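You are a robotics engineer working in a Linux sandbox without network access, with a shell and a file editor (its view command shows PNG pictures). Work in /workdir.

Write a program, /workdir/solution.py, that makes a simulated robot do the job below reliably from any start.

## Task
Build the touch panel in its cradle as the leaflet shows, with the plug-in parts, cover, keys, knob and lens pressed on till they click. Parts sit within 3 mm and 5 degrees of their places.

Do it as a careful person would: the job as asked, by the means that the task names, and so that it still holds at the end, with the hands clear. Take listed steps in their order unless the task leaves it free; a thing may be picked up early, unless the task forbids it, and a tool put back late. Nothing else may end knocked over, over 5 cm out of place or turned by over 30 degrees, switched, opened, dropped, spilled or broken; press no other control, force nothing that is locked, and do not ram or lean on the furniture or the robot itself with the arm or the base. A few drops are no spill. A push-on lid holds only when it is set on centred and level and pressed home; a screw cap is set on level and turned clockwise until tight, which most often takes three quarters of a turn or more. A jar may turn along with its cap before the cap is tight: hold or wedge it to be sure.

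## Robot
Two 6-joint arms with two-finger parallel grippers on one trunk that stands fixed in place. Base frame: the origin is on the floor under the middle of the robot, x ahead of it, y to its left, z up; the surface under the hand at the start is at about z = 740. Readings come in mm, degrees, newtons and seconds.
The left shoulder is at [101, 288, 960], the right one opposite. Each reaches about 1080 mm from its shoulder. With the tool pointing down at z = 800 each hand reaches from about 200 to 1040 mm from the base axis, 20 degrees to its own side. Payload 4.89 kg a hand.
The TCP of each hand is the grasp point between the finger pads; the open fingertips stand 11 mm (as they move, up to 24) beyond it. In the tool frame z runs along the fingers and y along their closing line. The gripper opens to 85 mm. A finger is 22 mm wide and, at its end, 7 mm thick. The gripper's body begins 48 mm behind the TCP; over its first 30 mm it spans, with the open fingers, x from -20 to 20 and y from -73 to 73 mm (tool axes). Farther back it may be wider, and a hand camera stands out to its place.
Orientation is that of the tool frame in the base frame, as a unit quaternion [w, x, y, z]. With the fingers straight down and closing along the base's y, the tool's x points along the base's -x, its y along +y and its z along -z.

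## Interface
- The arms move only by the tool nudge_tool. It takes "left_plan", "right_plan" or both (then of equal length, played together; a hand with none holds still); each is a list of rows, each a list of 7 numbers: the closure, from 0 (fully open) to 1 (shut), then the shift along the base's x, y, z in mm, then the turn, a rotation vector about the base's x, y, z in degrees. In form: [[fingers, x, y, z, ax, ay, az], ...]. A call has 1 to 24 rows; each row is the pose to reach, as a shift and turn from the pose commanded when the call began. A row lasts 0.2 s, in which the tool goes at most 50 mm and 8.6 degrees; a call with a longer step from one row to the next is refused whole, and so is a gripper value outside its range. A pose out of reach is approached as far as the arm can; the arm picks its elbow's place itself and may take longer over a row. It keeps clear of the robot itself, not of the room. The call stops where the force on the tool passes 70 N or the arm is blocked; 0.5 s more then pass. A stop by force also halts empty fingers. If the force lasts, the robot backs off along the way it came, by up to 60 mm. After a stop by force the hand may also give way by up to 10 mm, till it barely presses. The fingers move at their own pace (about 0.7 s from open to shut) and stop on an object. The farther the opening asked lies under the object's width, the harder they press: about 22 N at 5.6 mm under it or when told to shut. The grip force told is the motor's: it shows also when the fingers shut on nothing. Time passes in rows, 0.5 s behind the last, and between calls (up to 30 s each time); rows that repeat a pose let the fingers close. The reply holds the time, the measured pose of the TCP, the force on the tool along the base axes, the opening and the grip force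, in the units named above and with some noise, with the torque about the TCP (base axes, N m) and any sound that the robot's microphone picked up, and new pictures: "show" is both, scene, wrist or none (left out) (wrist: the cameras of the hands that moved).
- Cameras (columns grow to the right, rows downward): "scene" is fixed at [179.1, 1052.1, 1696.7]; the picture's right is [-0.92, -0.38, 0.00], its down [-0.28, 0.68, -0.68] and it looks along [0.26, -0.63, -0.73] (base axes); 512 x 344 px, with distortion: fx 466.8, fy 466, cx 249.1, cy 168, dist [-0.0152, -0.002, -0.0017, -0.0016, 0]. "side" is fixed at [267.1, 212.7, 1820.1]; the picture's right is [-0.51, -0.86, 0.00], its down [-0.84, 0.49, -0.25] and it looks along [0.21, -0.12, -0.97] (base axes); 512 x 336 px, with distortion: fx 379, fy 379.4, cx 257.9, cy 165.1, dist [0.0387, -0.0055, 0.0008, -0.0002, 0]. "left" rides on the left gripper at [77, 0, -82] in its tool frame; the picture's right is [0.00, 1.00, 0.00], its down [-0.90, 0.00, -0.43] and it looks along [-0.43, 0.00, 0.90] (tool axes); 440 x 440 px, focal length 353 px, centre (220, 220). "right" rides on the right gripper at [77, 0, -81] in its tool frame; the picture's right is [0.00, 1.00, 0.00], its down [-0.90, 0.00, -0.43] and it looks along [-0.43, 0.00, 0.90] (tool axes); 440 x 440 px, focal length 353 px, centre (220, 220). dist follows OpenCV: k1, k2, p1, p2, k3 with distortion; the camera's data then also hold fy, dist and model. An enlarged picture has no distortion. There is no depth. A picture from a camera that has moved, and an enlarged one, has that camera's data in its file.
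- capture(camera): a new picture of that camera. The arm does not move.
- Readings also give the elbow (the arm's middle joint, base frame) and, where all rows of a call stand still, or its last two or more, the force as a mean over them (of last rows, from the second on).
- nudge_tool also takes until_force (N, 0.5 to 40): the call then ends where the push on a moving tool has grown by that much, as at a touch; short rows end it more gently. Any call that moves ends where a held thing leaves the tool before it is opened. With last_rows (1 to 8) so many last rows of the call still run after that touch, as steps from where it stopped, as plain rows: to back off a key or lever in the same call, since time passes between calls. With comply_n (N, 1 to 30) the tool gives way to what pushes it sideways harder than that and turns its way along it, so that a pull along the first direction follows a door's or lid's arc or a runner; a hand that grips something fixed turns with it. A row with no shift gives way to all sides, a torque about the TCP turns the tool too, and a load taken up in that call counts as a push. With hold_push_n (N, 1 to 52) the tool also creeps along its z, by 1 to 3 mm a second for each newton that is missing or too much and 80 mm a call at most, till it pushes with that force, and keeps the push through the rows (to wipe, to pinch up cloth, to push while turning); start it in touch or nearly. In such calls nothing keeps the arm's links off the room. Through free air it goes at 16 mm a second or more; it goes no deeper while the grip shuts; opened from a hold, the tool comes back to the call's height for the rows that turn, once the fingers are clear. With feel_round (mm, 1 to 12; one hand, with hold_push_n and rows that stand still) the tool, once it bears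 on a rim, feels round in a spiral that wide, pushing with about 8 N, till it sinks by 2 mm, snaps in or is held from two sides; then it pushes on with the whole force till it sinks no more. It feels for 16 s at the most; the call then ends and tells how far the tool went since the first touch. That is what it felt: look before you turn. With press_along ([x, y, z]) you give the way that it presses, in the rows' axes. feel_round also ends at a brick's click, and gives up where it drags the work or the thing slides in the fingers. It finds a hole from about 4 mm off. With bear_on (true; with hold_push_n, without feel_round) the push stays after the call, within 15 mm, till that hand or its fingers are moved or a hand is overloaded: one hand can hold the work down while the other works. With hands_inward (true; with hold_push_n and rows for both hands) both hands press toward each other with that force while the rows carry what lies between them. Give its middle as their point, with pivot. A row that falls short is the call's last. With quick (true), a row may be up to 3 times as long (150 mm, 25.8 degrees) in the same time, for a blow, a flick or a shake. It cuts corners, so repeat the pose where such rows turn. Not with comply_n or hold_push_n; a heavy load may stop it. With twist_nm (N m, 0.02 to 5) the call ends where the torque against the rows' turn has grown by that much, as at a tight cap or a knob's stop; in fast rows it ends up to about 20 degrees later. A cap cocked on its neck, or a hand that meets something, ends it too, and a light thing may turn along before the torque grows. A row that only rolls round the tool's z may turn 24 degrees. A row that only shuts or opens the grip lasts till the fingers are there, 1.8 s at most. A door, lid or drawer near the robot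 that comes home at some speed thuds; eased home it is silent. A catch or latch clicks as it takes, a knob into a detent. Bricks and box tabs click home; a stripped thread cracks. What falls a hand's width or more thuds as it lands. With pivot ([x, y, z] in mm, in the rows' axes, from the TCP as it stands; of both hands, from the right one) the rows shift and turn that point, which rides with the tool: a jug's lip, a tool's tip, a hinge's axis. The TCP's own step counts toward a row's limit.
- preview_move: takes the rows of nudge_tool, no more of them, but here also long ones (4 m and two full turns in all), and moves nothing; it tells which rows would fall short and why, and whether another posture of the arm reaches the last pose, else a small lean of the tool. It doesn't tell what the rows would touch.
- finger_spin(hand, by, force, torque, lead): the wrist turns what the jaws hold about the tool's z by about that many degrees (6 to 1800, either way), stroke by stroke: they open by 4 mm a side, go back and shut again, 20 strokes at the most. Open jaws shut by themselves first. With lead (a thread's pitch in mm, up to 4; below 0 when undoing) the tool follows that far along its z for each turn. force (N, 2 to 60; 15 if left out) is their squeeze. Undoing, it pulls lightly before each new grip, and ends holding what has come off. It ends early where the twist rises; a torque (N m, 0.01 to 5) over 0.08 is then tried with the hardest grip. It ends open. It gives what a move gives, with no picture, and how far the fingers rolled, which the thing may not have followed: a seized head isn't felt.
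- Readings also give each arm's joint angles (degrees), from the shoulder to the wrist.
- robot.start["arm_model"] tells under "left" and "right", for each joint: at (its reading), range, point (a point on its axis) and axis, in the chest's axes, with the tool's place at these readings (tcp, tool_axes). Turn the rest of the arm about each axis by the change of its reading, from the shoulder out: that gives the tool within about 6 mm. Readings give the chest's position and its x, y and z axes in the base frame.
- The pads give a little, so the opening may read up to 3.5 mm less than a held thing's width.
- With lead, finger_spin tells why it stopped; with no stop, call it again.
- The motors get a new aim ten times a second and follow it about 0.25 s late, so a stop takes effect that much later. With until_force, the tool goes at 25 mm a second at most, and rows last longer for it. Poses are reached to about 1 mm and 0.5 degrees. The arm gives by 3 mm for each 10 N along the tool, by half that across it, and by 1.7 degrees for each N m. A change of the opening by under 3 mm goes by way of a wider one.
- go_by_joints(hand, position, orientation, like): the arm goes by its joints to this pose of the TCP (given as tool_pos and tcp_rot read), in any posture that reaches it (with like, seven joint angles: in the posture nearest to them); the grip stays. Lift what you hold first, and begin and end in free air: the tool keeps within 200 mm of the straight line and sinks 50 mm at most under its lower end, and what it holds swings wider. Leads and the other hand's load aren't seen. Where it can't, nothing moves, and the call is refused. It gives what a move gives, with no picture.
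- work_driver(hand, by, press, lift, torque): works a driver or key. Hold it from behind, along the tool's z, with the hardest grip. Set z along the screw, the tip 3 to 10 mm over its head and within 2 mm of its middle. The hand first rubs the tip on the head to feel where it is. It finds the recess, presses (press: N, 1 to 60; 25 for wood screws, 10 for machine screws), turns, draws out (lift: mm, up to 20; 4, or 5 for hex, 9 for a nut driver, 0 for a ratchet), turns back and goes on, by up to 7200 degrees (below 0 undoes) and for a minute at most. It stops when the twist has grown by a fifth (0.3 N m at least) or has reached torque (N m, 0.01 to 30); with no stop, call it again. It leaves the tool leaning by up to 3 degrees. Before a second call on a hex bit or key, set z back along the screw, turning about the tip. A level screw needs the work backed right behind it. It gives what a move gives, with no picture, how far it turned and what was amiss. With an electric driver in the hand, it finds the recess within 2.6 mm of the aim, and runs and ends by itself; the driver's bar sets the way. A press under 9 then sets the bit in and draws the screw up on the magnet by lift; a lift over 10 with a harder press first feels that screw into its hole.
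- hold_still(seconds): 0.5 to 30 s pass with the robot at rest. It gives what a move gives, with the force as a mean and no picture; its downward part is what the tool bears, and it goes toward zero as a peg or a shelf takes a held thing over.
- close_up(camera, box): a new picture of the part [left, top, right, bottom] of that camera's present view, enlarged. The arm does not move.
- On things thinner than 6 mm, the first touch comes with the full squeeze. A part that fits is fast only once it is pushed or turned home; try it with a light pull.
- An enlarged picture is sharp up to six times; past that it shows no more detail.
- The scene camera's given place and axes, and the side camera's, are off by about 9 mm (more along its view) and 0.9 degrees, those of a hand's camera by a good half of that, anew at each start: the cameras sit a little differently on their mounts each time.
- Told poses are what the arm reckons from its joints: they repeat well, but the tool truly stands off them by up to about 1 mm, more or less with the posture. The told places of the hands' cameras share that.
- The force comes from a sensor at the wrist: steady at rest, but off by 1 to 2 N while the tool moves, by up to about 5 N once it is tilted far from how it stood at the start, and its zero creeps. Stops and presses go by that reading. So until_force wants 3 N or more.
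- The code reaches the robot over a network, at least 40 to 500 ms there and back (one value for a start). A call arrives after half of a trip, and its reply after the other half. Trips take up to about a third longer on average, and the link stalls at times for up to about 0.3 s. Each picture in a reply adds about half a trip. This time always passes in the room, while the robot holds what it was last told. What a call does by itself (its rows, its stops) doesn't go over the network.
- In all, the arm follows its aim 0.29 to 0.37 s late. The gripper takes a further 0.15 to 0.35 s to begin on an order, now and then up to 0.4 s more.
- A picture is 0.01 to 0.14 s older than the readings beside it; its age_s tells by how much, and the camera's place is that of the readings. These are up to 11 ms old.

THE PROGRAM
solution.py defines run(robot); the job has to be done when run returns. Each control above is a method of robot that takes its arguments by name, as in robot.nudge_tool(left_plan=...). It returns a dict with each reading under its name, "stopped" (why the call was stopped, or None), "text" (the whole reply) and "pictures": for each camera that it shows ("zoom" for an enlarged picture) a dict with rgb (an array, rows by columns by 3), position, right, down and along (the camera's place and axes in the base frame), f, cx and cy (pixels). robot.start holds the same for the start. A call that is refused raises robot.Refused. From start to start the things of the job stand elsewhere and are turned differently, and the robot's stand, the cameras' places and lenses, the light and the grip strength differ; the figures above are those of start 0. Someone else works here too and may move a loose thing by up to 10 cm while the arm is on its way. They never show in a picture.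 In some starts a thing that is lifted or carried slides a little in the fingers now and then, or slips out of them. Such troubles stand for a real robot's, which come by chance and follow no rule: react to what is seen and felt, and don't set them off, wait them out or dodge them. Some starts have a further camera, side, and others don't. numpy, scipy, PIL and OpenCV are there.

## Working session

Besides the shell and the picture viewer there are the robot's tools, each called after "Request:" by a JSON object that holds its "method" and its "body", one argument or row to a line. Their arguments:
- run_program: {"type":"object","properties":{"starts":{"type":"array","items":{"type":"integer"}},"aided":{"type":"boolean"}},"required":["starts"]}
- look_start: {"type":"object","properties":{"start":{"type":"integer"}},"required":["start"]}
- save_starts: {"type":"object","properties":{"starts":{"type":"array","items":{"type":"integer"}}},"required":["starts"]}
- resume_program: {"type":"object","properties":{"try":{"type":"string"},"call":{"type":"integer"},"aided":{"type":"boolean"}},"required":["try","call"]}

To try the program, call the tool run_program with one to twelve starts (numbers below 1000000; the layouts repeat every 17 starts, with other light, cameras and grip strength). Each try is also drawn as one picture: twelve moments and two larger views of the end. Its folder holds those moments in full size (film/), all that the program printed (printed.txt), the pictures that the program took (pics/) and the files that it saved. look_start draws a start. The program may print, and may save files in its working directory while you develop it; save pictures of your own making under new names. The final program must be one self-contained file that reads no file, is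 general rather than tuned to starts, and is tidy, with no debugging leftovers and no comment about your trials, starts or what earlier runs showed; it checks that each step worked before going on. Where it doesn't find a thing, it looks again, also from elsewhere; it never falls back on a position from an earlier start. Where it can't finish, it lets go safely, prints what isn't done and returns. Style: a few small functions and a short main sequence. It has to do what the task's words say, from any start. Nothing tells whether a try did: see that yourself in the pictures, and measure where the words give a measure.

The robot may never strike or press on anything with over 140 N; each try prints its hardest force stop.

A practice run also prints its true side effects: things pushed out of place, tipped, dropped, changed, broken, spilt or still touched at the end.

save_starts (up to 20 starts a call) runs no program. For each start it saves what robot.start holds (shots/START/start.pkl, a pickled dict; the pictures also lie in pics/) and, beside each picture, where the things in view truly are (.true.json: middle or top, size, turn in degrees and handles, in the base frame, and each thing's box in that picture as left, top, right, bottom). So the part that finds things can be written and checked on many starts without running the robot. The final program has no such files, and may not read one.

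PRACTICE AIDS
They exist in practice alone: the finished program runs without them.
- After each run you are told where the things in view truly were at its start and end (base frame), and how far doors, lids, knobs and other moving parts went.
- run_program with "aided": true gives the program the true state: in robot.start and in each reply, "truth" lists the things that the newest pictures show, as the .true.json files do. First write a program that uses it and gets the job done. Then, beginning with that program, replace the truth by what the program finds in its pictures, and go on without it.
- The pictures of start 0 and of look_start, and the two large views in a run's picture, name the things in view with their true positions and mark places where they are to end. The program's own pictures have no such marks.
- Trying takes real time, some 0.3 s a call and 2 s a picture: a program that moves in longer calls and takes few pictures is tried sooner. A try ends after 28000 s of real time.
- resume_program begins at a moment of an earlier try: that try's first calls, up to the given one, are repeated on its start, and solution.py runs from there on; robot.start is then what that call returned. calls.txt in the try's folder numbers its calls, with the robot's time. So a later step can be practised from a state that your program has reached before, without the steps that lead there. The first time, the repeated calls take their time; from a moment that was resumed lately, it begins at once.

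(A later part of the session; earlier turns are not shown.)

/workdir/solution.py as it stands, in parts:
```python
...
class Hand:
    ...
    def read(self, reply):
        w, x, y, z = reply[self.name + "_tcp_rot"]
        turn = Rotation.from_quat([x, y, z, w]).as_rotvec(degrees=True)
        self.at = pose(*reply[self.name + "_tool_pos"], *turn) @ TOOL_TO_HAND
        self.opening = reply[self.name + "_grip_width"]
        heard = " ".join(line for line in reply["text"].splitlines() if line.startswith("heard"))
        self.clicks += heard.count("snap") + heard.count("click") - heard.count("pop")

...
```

```bash
cd /workdir && sed -n 900,1240p solution.py
```

```text
        self.set_downs = 0                  # how often it was set down again
        self.upset = {}                     # for each kind, where a part fell or was knocked
        self.vacant = None                  # where the part in hand lay on the bench

    def take(self, hand):
        """Gets the other hand out of this one's way."""
        for other in self.hands:
            if other is not hand:
                self.park(other)
        self.hand = hand
        return hand

    def park(self, hand):
        parked = pose(*hand.base + (330, hand.side * 270), BENCH_Z + 320, az=hand.side * 30)
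        if norm(step_between(hand.aim, parked)) > 10:
            hand.go(parked)

    def host(self, step):
        return self.hand.cradle @ self.built[step.host]

    def target(self, step):
        return self.host(step) @ step.seat

    @property
    def level(self):
        return self.hand.cradle[2, 3]

    def in_cradle(self, T):
        return (np.abs((inv(self.hand.cradle) @ T)[:2, 3]) < np.array(CRADLE.size) / 2 - 3).all()

    def at_hand(self, points):
        """Which of the points lie in the work area, short of the bench's back board."""
        return (np.abs(apply(inv(self.hand.cradle), points)[..., :2]) < WORK_AREA).all(-1)

    def loose(self, kind, leads):
        """The leads that may show a loose part; on the cradle, only a large one that fell."""
        anywhere = kind in self.upset and not kind.small
        return [(merit, T) for merit, T in leads if self.at_hand(T[:3, 3]) and (anywhere or not self.in_cradle(T))]

    def seated(self, kind):
        return [self.target(step) for step in self.done if step.kind is kind]

    def headroom(self, points):
        """How high the points lie over the bench, the cradle and what is built in it."""
        x, y, z = np.moveaxis(apply(inv(self.hand.cradle), points), -1, 0)
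        return z - map_coordinates(self.relief, [y + MAP_MIDDLE, x + MAP_MIDDLE], order=0)

    def level_with(self, points):
        return np.abs(self.headroom(points)) < 4.7

    def overlap(self, H, opening):
        """How deep the fingers of a hand at H would reach into these."""
        return max(0, -self.headroom(apply(H, fingers(opening).points)).min())

    def tick_off(self, step):
        self.done.append(step)
        self.relief = np.maximum(self.relief, step.kind.shape.relief(self.built[step.kind]))
        self.misses, self.unable, self.set_downs = [], None, 0

    def survey(self):
        """Pictures the whole bench from above, each time from other places."""
        dx, dy = ((0, 0), (100, 130), (-50, -110))[self.surveys % 3]
        self.views, self.leads, self.surveys = [], {}, self.surveys + 1
        for hand, columns in zip(self.hands[::-1], ((-450, -170), (670, 390, 110))):
            self.take(hand)
            stops = [(590, y) for y in columns] + [(330, y) for y in columns[::-1]]
            views = []
            for x, y in stops:
                hand.move(pose(x + dx, y + dy, BENCH_Z + 320), opening=FULL_OPENING, rest=1)
                views.append(hand.look())
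            hand.mat = bench_colour(np.concatenate([v.colours_ahead() for v in views]), hand.mat)
            self.views += views

    def candidates(self, kind):
        if kind not in self.leads:
            self.leads[kind] = self.loose(kind, likely_places(kind, self.views))
        return self.leads[kind]

    def expect(self, kind, T):
        self.candidates(kind).insert(0, (SURE, T))

    def forget(self, kind, T):
        self.leads[kind] = [s for s in self.candidates(kind) if apart(s[1], T) > 15]

    def missing_clicks(self, steps):
        return sum(step.kind.clicks for step in steps) - sum(hand.clicks for hand in self.hands)


def likely_places(kind, views):
    """Where the views show something like this kind of part, as (likeness, pose), the best first."""
    count = {SPACER: 7, RELAY: 3}.get(kind, 2)
    places = []
    for merit, T in sorted((s for v in views for s in sightings(kind, v, BENCH_Z, count)), key=lambda s: -s[0]):
        if merit > 0.2 and all(apart(T, U) > 15 for _, U in places):
            places.append((merit, T))
    return places


def find_cradle(bench):
    bench.survey()
    merit, cradle = next(iter(likely_places(CRADLE, bench.views)), (0, None))
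    if merit < 0.3:
        raise Setback("the cradle isn't in sight")
    label = np.array([(x, -71, 10) for x in range(-18, 19)])
    cradle = max((cradle, cradle @ pose(az=180)), key=lambda T: sum(
        v.sample(v.colours["white"], apply(T, label)).sum() for v in bench.views))
    for hand in bench.hands:
        calibrate(bench.take(hand), cradle)
        cradle = hand.cradle
    return True


# ---------------------------------------------------------------- finding a part

def lumps(bench, kind, views, place, reach, count=1, known=()):
    """Round a place, the middles of lumps that views from several sides show as spots of the part's colour."""
    place = levelled(place, bench.level)
    spots = []
    for view in views:
        mask, size = np.float32(view.own_colour(kind)), view.scale(place) * (kind.radius + kind.height / 2)
        spots.append(gaussian_filter(mask, size / 4) - gaussian_filter(mask, 0.75 * size))

    def merits(layer):
        seen = np.array([v.sample(v.colours["any"], layer) for v in views])
        spot = np.array([v.sample(image, layer) for v, image in zip(views, spots)])
        plausible = np.interp(bench.headroom(layer), (0, 4, 20, 30), (0.5, 1, 1, 0.5)) * bench.at_hand(layer)
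        return plausible * (spot.mean(0) + (1 - seen + spot).min(0) * seen.mean(0))

    grid = place[:3, 3] + np.mgrid[-reach:reach:2.5, -reach:reach:2.5, 5:90:2.5].T
    merit = np.array([merits(layer) for layer in grid])
    known = [kind.middle(T) for T in (*bench.seated(kind), *known)]
    for _ in range(count):
        for T in known:
            merit[:, norm(grid[0, ..., :2] - T[:2, 3]) < kind.radius + 4] = -1
        known.append(pose(*grid.reshape(-1, 3)[merit.argmax()]))
    return known[-count:]


def study(bench, kind, rough):
    """Looks from three sides at a part that may lie aslant; returns its likeness, its pose and the views."""
    if kind.small:
        middle = pose(*kind.middle(rough)[:3, 3])
        views = bench.hand.views_round(middle, 210, 50, 30)
        lump, *beside = lumps(bench, kind, views, middle, 25, 4)
        beside += [pose(*shift) @ lump for shift in outline(20, 0)[::6]]
        guesses = kind.lies(lump) + ([kind.lies(T)[0] for T in beside] if bench.in_cradle(rough) else [rough])
    else:
        views = bench.hand.views_round(levelled(rough), 270, kind.radius + 45, 20)
        guesses = [raised(rough, 5) @ pose(ax=ax, ay=ay) for ax, ay in product((-10, 0, 10), (-7, 0, 7))]
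    merit, T = best_pose(kind, views, guesses)
    if tilt_of(T) < (8 if kind.small else 1.5):
        T = raised(levelled(kind.middle(T)), -kind.height / 2)
    on_bench = kind.resting(T, bench.level)
    merit += 0.1 if kind is GLASS else -0.1 * kind.small
    merit *= all(norm((kind.middle(T) - kind.middle(S))[:3, 3]) > 8 for S in bench.seated(kind))
    return merit, on_bench if T[2, 3] < on_bench[2, 3] + 2 else T, views


def inspect(bench, kind, rough):
    """Looks closely where a part should lie; returns its likeness, its pose and the views."""
    if bench.in_cradle(rough) or kind.small and kind in bench.upset:
        return study(bench, kind, rough)
    height, radius, slant = (220, 70, 12) if kind.small else (270, kind.radius + 45, 18)
    view = bench.hand.view_from_above(kind.middle(levelled(rough, bench.level)), height, radius, slant=slant)
    found = bench.loose(kind, sightings(kind, view, bench.level))
    merit, T = max(found, key=lambda s: s[0] - apart(s[1], rough) / 400, default=(0, None))
    if merit > 0.2 and (merit < 0.75 or kind in (DISPLAY, GLASS, *bench.upset)):
        merit, T, views = study(bench, kind, T)
        return merit, T, [view, *views]
    return merit, T, [view]


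def places_to_look(bench, step, empty):
    """The likeliest places of a part. If it isn't at the first, it was moved or fell, and is sought round there."""
    kind, target = step.kind, bench.target(step)
    leads = bench.candidates(kind)
    for count in range(10):
        if leads:
            leads.sort(key=lambda s: 0.15 * all(h.shortfall(s[1]) + h.shortfall(target) for h in bench.hands) - s[0])
            _, place = leads.pop(0)
            yield place
            if count == 0:
                views = bench.hand.views_round(levelled(place, bench.level), 380, None, 25)
                if kind.small and kind in bench.upset:
                    known = empty + [T for merit, T in leads if merit > 0.7]
                    yield from (raised(T, -kind.height / 2) for T in lumps(bench, kind, views, place, 260, 5, known))
                leads += [(merit + 0.3 * (kind in bench.upset and apart(T, place) < 120), T)
                          for merit, T in bench.loose(kind, likely_places(kind, views))]


def find(bench, step):
    """A loose part for this step, seen from close by: its pose and the views of it."""
    kind, target, doubtful, empty = step.kind, bench.target(step), [], []
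    for least in (0.65, 0.58, 0.54):
        tried = []
        for rough in places_to_look(bench, step, empty):
            if any(apart(rough, T) < 12 for T in tried):
                continue
            tried.append(rough)
            bench.take(min(bench.hands, key=lambda h: (
                h.shortfall(rough) + 150 * (h is bench.unable), max(h.distance(rough), h.distance(target)))))
            merit, T, views = inspect(bench, kind, rough)
            if merit > least:
                bench.expect(kind, T)
                return T, views
            if merit > 0.5:
                doubtful.append((1, T))
        empty += tried
        bench.survey()
        bench.candidates(kind).extend(doubtful)
        if kind in bench.upset:
            bench.expect(kind, bench.upset[kind])
    raise DeadEnd("it isn't in sight")


# ---------------------------------------------------------------- choosing a grasp

@dataclass
class Grasp:
    cost: float
    at: np.ndarray          # the hand's pose on the part
    opening: float          # of its fingers as they come down
    load: Load
    place: np.ndarray       # where it takes the part


def hand_on(T, grip, flip=0, lean=0):
    """The hand's pose when it holds a part at T by this grip."""
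    x, y, tips, yaw, width = grip
    return T @ pose(x, y, tips + 3, az=yaw + flip) @ pose(ay=lean) @ pose(z=tip_reach(width) - 3)


def fallen(T):
    return tilt_of(T) > 20


def tip_level(H, opening):
    return apply(H, outline((22, opening + 14), -tip_reach(opening)))[:, 2].min()


def kept_above(H, opening, level):
    return raised(H, max(0, level - tip_level(H, opening)))


def at_travel(T):
    return raised(T, BENCH_Z + TRAVEL - T[2, 3])


class Room:
    """The free room round a part: the points through which some view shows the bench or the part."""

    def __init__(self, bench, kind, T, views):
        self.cradle = bench.hand.cradle
        self.masks = [(v, np.float32(v.colours["bench"] | v.silhouette(kind.shape, T, 2)))
                      for v in views + bench.views]

    def taken(self, points):
        in_build = (np.abs(apply(inv(self.cradle), points)) < (95, 65, 85)).all(-1)
        return np.maximum(1 - np.max([v.sample(mask, points) for v, mask in self.masks], 0), 0.9 * in_build)

    def crowding(self, H, opening):
        """How much of the fingers, the camera and the wrist would stand in taken room."""
        rows = (((-11, -5, 0, 5, 11), 2, 0, 1), ((-11, -5, 0, 5, 11), 7, 0, 1), ((-8, 0, 8), 13, 6, 1),
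                ((-15, 15), 4, 0, 0.3), ((-13, -5, 5, 13), 18, 6, 0.2), ((-17, 0, 17), 31, 38, 0.3),
                ((-22, 22), -8, 40, 0.6), ((-22, 22), 4, 34, 0.6), ((-20, 20), 16, 34, 0.4),
                ((-100,), 10, 75, 0.7), ((-80, -100), 0, 100, 0.5), ((-38, 38), 10, 100, 0.5),
                ((-45, 45), 20, 165, 0.7), ((-55, 55), 30, 230, 1), ((-55, 55), 30, 300, 1))
        probes = np.array([(x, side * (opening / 2 + y), z - tip_reach(opening), weight)
                           for side in (-1, 1) for xs, y, z, weight in rows for x in xs])
        points = apply(H, probes[:, :3])
        return (self.taken(points) * probes[:, 3] * (points[:, 2] < BENCH_Z + 150)).sum()


def holds(bench, kind, T, play):
    """The ways to take a part: a cost, the grip, the part's pose as its like, and the hand's on that."""
    ways = [(0.2 * rank, grip, T @ pose(az=turn), pose())
            for turn in np.arange(0, 360, kind.symmetry) for rank, grip in enumerate(kind.grips)]
    if kind.small and fallen(T):    # by its ends
        ways += [(1, (0, 0, -3, 0, kind.height), T, pose(z=kind.height / 2, ax=a)) for a in (90, -90)]
    leans = range(-175, 180, 10) if fallen(T) else (0, 12, -12, 25, -25, 38, -38)
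    for (cost, grip, part, frame), flip, lean in product(ways, (0,) if kind.small else (0, 180), leans):
        H = hand_on(frame, grip, flip, lean)
        if bench.hand.may_lean(part @ H):
            if bench.in_cradle(T):
                H = H @ pose(min((0, 3, -3, 6, -6), key=lambda x: abs(x) / 4 + sum(
                    bench.overlap(part @ H @ pose(x + error), grip[4] + play) for error in (-1, 1))))
            yield cost + (8 * abs((part @ H)[2, 1]) if fallen(T) else abs(lean) / 5), grip, part, H


def strain(hand, H):
    """How awkward a pose of the hand is for its arm."""
    twist, beyond = abs(hand.twist(H)), hand.shortfall(H @ WRIST)
    return np.inf if twist > 168 or beyond > 25 else (twist / 150) ** 2 + beyond / 8 + 2 * (1 - H[2, 2]) ** 2


def grasps(bench, kind, T, room, places):
    """Each way to take a part to each of the places, with the fingertips clear at both ends."""
    hand, ground = bench.hand, kind.shape.heights(T).min() if kind.small else bench.level
    play, wariness = (7, 0.1) if bench.in_cradle(T) else (10, 1)    # in the cradle its relief tells more than views
    for (cost, (*_, tips, _, width), part, H), place in product(holds(bench, kind, T, play), places):
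        to_seat, opening = bench.in_cradle(place), width + play
        if not hand.may_lean(place @ H) or to_seat and fallen(place @ H):
            continue
        there = kept_above(place @ H, width, place[2, 3] + tips if to_seat else bench.level + min(tips, 1.5))
        at = kept_above(part @ inv(place) @ there, opening, ground + 0.6)
        cost += strain(hand, at) + strain(hand, there) + abs(wrap(yaw_of(at) - yaw_of(there))) / 400
        if np.isfinite(cost):
            overlap = bench.overlap(at, opening)
            at = raised(at, min(overlap, kind.height / 4))
            cost += wariness * room.crowding(at, opening) + overlap ** 2 / 4
            cost += sum(2 + (apart(at, M) < 5) for M in bench.misses
                        if apart(at, M) < 35 and abs(wrap(yaw_of(at) - yaw_of(M), 180)) < 20)
            if not to_seat:
                patch = apply(levelled(kind.middle(place), bench.level), kind.patch(6))
                cost += room.crowding(there, opening) + 40 * room.taken(patch).mean()
            yield Grasp(cost, at, opening, Load(kind, inv(at) @ part, width), place)


def choose_grasp(bench, kind, T, views, places):
    """The freest grasp that the arm can take to one of the places, or None."""
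    options, refused = list(grasps(bench, kind, T, Room(bench, kind, T, views), places)), []
    while options and len(refused) < 30:
        options.sort(key=lambda g: g.cost + 0.3 * sum(g.at[:3, 2] @ H[:3, 2] > 0.995 for H in refused))
        grasp = options.pop(0)
        at, there = grasp.at, grasp.place @ inv(grasp.load.held)
        if bench.hand.can_go(at_travel(at), at, at_travel(at), at_travel(there), there):
            return grasp
        refused.append(at)
    return None


def free_spots(bench, kind, near):
    """Some bare spots of the bench round a place, and the view of them."""
    view = bench.hand.view_from_above(near, 380, slant=22)
    rings = np.concatenate([outline(2 * r, 0) for r in np.geomspace(6, kind.radius + 70, 14)])
    spots = [pose(x, y) @ near for x, y in product(range(-150, 151, 10), repeat=2)]
    merit = view.sample(view.colours["bench"], np.array([apply(P, rings) for P in spots])).mean(1)
    merit -= [apart(P, near) / 3000 + bench.hand.shortfall(P) / 100 for P in spots]
    chosen = []
    for index in np.argsort(-merit):
        if len(chosen) < 4 and all(apart(spots[index], P) > 45 for P in chosen):
```

```bash
cd /workdir && sed -n 1240,1561p solution.py
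```

```text
        if len(chosen) < 4 and all(apart(spots[index], P) > 45 for P in chosen):
            chosen.append(spots[index])
    return chosen, view


def grasp_to_bench(bench, kind, T, views):
    """A grasp that sets a fallen part more upright, or else takes it to where both hands reach."""
    between = pose(bench.hand.cradle[0, 3] - 100, 0, bench.level)
    as_it_lies = [pose(*-T[:3, 3]) @ T if fallen(T) else pose()]
    plans = [(between, as_it_lies)]
    if fallen(T):
        righted = [pose(ax=90) @ pose(az=a) for a in (0, 90, 180, 270)] if tilt_of(T) > 110 else [pose()]
        plans.insert(0, (pose(*T[:2, 3], bench.level), righted))
    found = []
    for near, attitudes in plans:
        spots, view = free_spots(bench, kind, near)
        places = [kind.resting(spot @ pose(az=yaw) @ A @ pose(z=-kind.height / 2), bench.level)
                  for spot, yaw, A in product(spots, range(0, 360, 30), attitudes)]
        found += filter(None, [choose_grasp(bench, kind, T, views + [view], places)])
        if found and found[-1].cost < 4 * (1 + bench.set_downs):
            break
    return min(found, key=lambda g: g.cost, default=None)


# ---------------------------------------------------------------- picking up and carrying

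def over_top(hand, kind, T):
    """The hand's pose with its fingertips a little over the middle of a part's top."""
    top = levelled(kind.middle(T), kind.shape.heights(T).max() + tip_reach(0) + 8)
    return min((top @ pose(az=a) for a in (90, -90)), key=lambda H: abs(hand.twist(H)))


def rub(hand, kind, T, strokes):
    """Takes the fingertips lightly over a part's top; a stroke is a list of shifts. Returns the height felt."""
    top = over_top(hand, kind, T)
    hand.go(at_travel(top), raised(top, 20), opening=0 if kind.small else 25, rest=2)
    if not (hand.push_down(18, 4, 4) or hand.push_down(30, 4, 1.5)):
        raise Setback("its top wasn't felt")
    for stroke in strokes:
        hand.move(*[pose(*shift) @ hand.aim for shift in stroke], pace=4, hold_push_n=4)
    felt = hand.at[2, 3] - tip_reach(hand.opening)
    hand.go(raised(hand.aim, 20), at_travel(hand.aim), pace=20)
    return felt


def drag_clear(bench, kind, T):
    """Draws a part by its top onto a bare patch, where it lies flat and free."""
    hand, top = bench.hand, over_top(bench.hand, kind, T)
    if bench.in_cradle(T):
        flat, distances = levelled(kind.middle(T), kind.shape.heights(T).min()), (12, 18, 25)
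        bare = bench.level_with
    else:
        flat, distances = levelled(kind.middle(T), bench.level), (40, 60, 80, 100)
        view = hand.view_from_above(flat, 380, slant=22)
        bare = partial(view.sample, np.maximum(view.colours["bench"], 0.85 * view.silhouette(kind.shape, T, 2)))

    def merit(shift):
        way = [(bare(apply(flat, kind.patch(4)) + k * shift) > 0.5).mean() for k in (0.25, 0.5, 0.75)]
        end = bare(apply(flat, kind.patch(24)) + shift).mean()
        downhill = 0 if fallen(T) else T[:3, 2] @ unit(shift)
        return sum(way) / 2 + end + downhill / 4 - norm(shift) / 3000 - hand.shortfall(pose(*shift) @ flat) / 300

    shifts = sorted(np.concatenate([outline(2 * d, 0) for d in distances]), key=merit, reverse=True)
    shift = next((s for s in shifts[:25] if hand.can_go(at_travel(top), top, pose(*s - 15 * UP) @ top)), None)
    if shift is None:
        raise Setback("it can't be drawn clear")
    rub(hand, kind, T, [np.linspace(0, shift / 3, 20)] * 3)
    bench.misses = []
    bench.forget(kind, T)
    bench.expect(kind, pose(*shift) @ flat)


def pick(bench, grasp):
    """Grips the part, if it still lies there, and looks how it sits in the fingers."""
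    hand, at, load = bench.hand, grasp.at, grasp.load
    kind, T, hover = load.kind, at @ load.held, raised(at, 45)
    hand.go(at_travel(at), hover, opening=grasp.opening, rest=2)
    hand.settle(hover, 0.8)
    view = hand.look(kind.middle(T), kind.radius + 14)
    seen = fit(kind.shape, [view], T, (1, 1, 0.2, 0, 0, kind.angular), levelled(T))
    if support(kind.shape, view, seen) < 0.4 or apart(T, seen) > 2.5:
        raise Setback("it doesn't lie there any more")
    bench.misses.append(at)
    to_bench = tip_level(at, grasp.opening) < bench.level + 1.6
    if hand.push_down(hand.at[2, 3] - at[2, 3] + 3.5 * to_bench, 4, 4):
        hand.go(raised(hand.aim, 1.0))
        if hand.at[2, 3] - at[2, 3] > 3.5:
            raise Setback("something is in the way of the fingers")
    hand.set_opening(load.width - 12)
    if not load.fills(hand.opening):
        bench.upset[kind] = T
        raise Setback("the fingers didn't close on it")
    bench.misses.pop()
    bench.forget(kind, T)
    x, _, z = (inv(hand.at) @ at)[:3, 3]
    view = hand.look(kind.middle(T), 30 if kind.small else 200)
    bench.vacant = fit(kind.shape, [view], hand.at @ pose(x, 0, z) @ load.held, (1, 1, 0, 0, 0, kind.angular / 2),
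                       levelled(hand.at), reaches=CLOSE_FIT)
    hand.load = Load(kind, inv(hand.at) @ bench.vacant, hand.opening)


def see_held(hand):
    """Looks whether the part has slid down or swung in the fingers; returns the view."""
    kind, gripped = hand.load.kind, hand.at @ hand.load.as_gripped
    view = hand.look(kind.middle(gripped), 30 if kind.small else 200)
    pinch = levelled(hand.at @ pose(z=5 - tip_reach(hand.opening)))
    spread = (0, 0.3, 2, 0, 0, 0) if kind.small else (0.5, 0.5, 3, 1, 5, 0.5)
    slid = snap(kind.shape, [view], raised(gripped, -3), (0, 0, 5, 0, 2 * spread[4], 0), pinch)
    stayed, slid = (fit(kind.shape, [view], T, spread, pinch, reaches=CLOSE_FIT) for T in (gripped, slid))
    moved = support(kind.shape, view, slid) > support(kind.shape, view, stayed) + 0.06
    hand.load.held = inv(hand.at) @ (slid if moved else stayed)
    return view


def carry(bench, place):
    """Lifts the part just clear of all that stands on the bench, and takes it over the place."""
    hand, kind = bench.hand, bench.hand.load.kind
    clear = bench.level + (85 if COVER in bench.built else 70 if kind.small else 78)
    T = hand.at @ hand.load.held
    lift = kind.resting(T, clear)[2, 3] - T[2, 3]
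    hand.go(raised(hand.aim, min(lift, 12)), pace=6)
    hand.go(raised(hand.aim, max(lift - 12, 0)), pace=20)
    see_held(hand)
    hand.go(kind.resting(place, clear) @ inv(hand.load.held), pace=22, rest=1)
    see_held(hand)


def release(hand):
    """Opens the fingers a little and rises clear."""
    hand.load = None
    hand.set_opening(hand.opening + 7)
    hand.go(raised(hand.aim, 20), pace=8)
    hand.go(raised(hand.aim, max(0, BENCH_Z + TRAVEL - hand.aim[2, 3])))


def set_down(bench, place):
    hand, kind = bench.hand, bench.hand.load.kind
    carry(bench, place)
    goal = place @ inv(hand.load.held)
    if not hand.push_down(hand.at[2, 3] - goal[2, 3] - 6, 5, 5):
        hand.push_down(12, 4, 1)
    bench.expect(kind, place)
    bench.misses, bench.unable, bench.set_downs = [], None, bench.set_downs + 1
    release(hand)


# ---------------------------------------------------------------- putting in

def press_home(hand, step, goal):
    """Lowers the part onto its seat; tells if it clicked or, if it has no catch, went all the way."""
    clicks = hand.clicks
    if step.entry > 12:
        hand.push_down(step.entry, 5, 2.5)
    for force in (5, 8, 12, 18) if step.kind.clicks else (5, 8):
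        touched = hand.push_down(hand.at[2, 3] - goal[2, 3] + 4 + force / 2, force, 1.0)
        gap = hand.at[2, 3] - goal[2, 3]
        if hand.clicks > clicks if step.kind.clicks else touched and gap < max(4, step.entry / 5):
            return True
        if force >= 8 and gap > 3.5:
            break
    hand.go(raised(hand.aim, 2), pace=1)
    return hand.clicks > clicks and hand.push_down(8, 4, 1.0)


def put_in(bench, step, place):
    """Lines the part up with its seat in one picture and lowers it, again if it catches."""
    hand, host = bench.hand, bench.host(step)
    on_host = [(s.kind.shape, bench.target(s)) for s in bench.done if s.host is step.host]
    carry(bench, place)
    for nudge in ((0, 0), (0, 0), (1.2, 0), (-1.2, 0), (0, 1.2), (0, -1.2)):
        hand.go(raised(place @ inv(hand.load.held), step.entry + 9), pace=12, rest=2)
        view = see_held(hand)
        others = [(step.kind.shape, hand.at @ hand.load.held), *on_host]
        seen = fit(step.host.shape, [view], host, (0.7, 0.7, 0.1, 0, 0, 0.1), place, others, CLOSE_FIT)
        goal = seen @ inv(host) @ place @ inv(hand.load.held) @ pose(*nudge)
        hand.settle(raised(goal, step.entry + 6))
        if press_home(hand, step, goal):
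            return release(hand)
    raise Setback("it doesn't go into its seat")


def seen_in_place(bench, step):
    """Looks at the seat, from several sides if need be; tells if the part sits right."""
    hand, kind, target = bench.hand, step.kind, bench.target(step)
    turn = 2 * kind.angular
    bench.built[kind] = inv(hand.cradle) @ target
    for side in (0, 70, -140):
        view = hand.view_from_above(kind.middle(target), 200 if kind.small else 260, kind.radius + 12,
                                    yaw_of(hand.aim) + side, 20)
        T = fit(kind.shape, [view], target, (2, 2, 2, 1, 1, turn))
        off = step_between(target, T)
        right, turned = (support(kind.shape, view, T @ pose(az=way)) for way in (0, 180))
        shows = right + likeness(kind, view, T) > 0.85 and (right > turned or kind.symmetry < 360)
        if shows and norm(off[:2]) < 2 and abs(off[2]) < 3 and norm(off[3:]) < 2.5:
            bench.built[kind] = inv(hand.cradle) @ fit(kind.shape, [view], target, (2, 2, 0, 0, 0, turn))
            return True
    return False


def sits_right(bench, step):
    """Checks a part in its seat. The glass has low guides: a small spiral drops it in where it rides on one."""
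    if step.kind is GLASS:
        target = bench.target(step)
        spiral = np.concatenate([outline(d, 0)[::2] for d in (7.5, 3.5, 1.5)])
        if abs(rub(bench.hand, GLASS, target, [spiral]) - GLASS.shape.heights(target).max()) > 1.8:
            return False
    return seen_in_place(bench, step) or step.kind.clicks


def secure(bench, steps):
    """Presses the parts again, if one was heard to come loose, till it clicks back."""
    hand = bench.hand
    closed = steps[-1].host is COVER or steps[-1].kind is COVER
    exposed = [s for s in steps if s.kind.clicks and (s.host is not BOARD) == closed]
    for lift, step in product((0, 4), sorted(exposed[::-1], key=lambda s: s.kind is not COVER)):
        if bench.missing_clicks(steps) <= 0:
            break
        grip = step.kind.grips[0]
        at = min((hand_on(bench.target(step), grip, flip) for flip in (0, 180)), key=lambda H: abs(hand.twist(H)))
        hand.go(at_travel(at), raised(at, 16), opening=grip[4] + 8, rest=2)
        hand.settle(raised(at, 16))
        hand.push_down(14, 4, 3)
        hand.set_opening(grip[4] - 12)
        hand.go(raised(hand.aim, lift), pace=1)
        press_home(hand, step, raised(at, 2))
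        release(hand)
    if bench.missing_clicks(steps) > 0:
        raise DeadEnd("something came loose and doesn't click back")
    return True


# ---------------------------------------------------------------- the job

def hemmed_in(bench, kind, T, grasp):
    """Tells if a part has to be drawn clear before the fingers can get a hold of it."""
    if bench.in_cradle(T):
        return kind.small and (bench.overlap(grasp.at, grasp.opening) > 2 or len(bench.misses) > 1)
    if kind in (DISPLAY, GLASS):
        return grasp.cost > 3.5 or tip_level(inv(grasp.load.held), grasp.load.width) > kind.height - 3.6
    return kind.small and grasp.cost > 5 and len(bench.misses) % 3 == 2


def fell_in(bench, step):
    """Tells if a part that was last held near its seat sits in it now."""
    target = bench.target(step)
    near = any(promise == SURE and bench.in_cradle(T) and apart(T, target) < 50
               for promise, T in bench.candidates(step.kind))
    return near and bench.missing_clicks(bench.done + [step]) <= 0 and sits_right(bench, step)


def build(bench, step):
    """Finds a part and puts it in, or else makes it easier to take; tells if it is in."""
    if fell_in(bench, step):
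        return True
    kind = step.kind
    T, views = find(bench, step)
    target = bench.target(step)
    spins = range(0, 360, max(int(kind.symmetry), 180 if step.host is COVER else 90))
    direct = choose_grasp(bench, kind, T, views, [target @ pose(az=a) for a in spins if not fallen(T)])
    grasp = direct or grasp_to_bench(bench, kind, T, views)
    if grasp is None:
        bench.unable = bench.hand
        raise Setback("no grasp of it is in reach")
    if hemmed_in(bench, kind, T, grasp):
        drag_clear(bench, kind, T)
        return False
    pick(bench, grasp)
    if not direct:
        set_down(bench, grasp.place)
        return False
    put_in(bench, step, grasp.place)
    if not sits_right(bench, step):
        bench.expect(kind, grasp.place)
        raise Setback("it doesn't sit right")
    return True


def let_go(bench):
    """Puts back what the hand still holds, or notes where it fell, and leaves the hand open and clear."""
    hand = bench.hand
    if hand.load:
        with suppress(*bench.mishaps):
            hand.go(hand.aim, rest=3)
            return set_down(bench, bench.vacant)
    if hand.load:
        kind = hand.load.kind
        T = kind.middle(hand.at @ hand.load.held)
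        bench.upset[kind] = levelled(T, bench.level + 30 * bench.in_cradle(T))
        bench.expect(kind, bench.upset[kind])
    with suppress(*bench.mishaps):
        release(hand)


def persist(bench, action, *arguments):
    """Repeats an action till it tells that it is done."""
    reason = "it can't be brought in reach"
    for _ in range(15):
        try:
            if action(bench, *arguments):
                return
        except bench.mishaps as mishap:
            reason = mishap
            let_go(bench)
    raise DeadEnd(reason)


def run(robot):
    bench = Bench(robot)
    try:
        persist(bench, find_cradle)
        for step in STEPS:
            persist(bench, build, step)
            persist(bench, secure, bench.done + [step])
            bench.tick_off(step)
        print("The touch panel is built.")
    except DeadEnd as reason:
        left = [step.kind.name for step in STEPS[len(bench.done):]]
        print(f"Stopped at the {left[0]}: {reason}. Not done: {', '.join(left)}.")
    for hand in bench.hands:
        with suppress(*bench.mishaps):
            bench.park(hand)
```

```bash
cd /workdir && awk 'length>120' solution.py | wc -l && python3 - <<'P'
import ast,collections,re
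src=open('solution.py').read();t=ast.parse(src)
names=collections.Counter(re.findall(r'\w+',src))
for n in ast.walk(t):
    if isinstance(n,(ast.FunctionDef,ast.ClassDef)) and names[n.name]<2: print('unused def',n.name)
    if isinstance(n,(ast.Import,ast.ImportFrom)):
        for a in n.names:
            if names[a.asname or a.name]<2: print('unused import',a.name)
    if isinstance(n,ast.Attribute) and isinstance(n.ctx,ast.Store) and names[n.attr]<2: print('attr',n.attr)
for f in ast.walk(t):
    if isinstance(f,ast.FunctionDef):
        st={n.id for n in ast.walk(f) if isinstance(n,ast.Name) and isinstance(n.ctx,ast.Store)}|{a.arg for a in f.args.args}
        ld={n.id for n in ast.walk(f) if isinstance(n,ast.Name) and isinstance(n.ctx,ast.Load)}
        u=st-ld-{'_','self'}
        if u: print(f.name,u)
for n in t.body:
    if isinstance(n,ast.Assign):
        for m in ast.walk(n):
            if isinstance(m,ast.Name) and isinstance(m.ctx,ast.Store) and names[m.id]<2: print('global',m.id)
P
rm -rf src_028; cp -r src src_028; cp solution.py final_028.py; df -h /workdir | tail -1
```

```text
0
unused def run
unused def __post_init__
/dev/vda        252G  8.5G   73G  11% /
```

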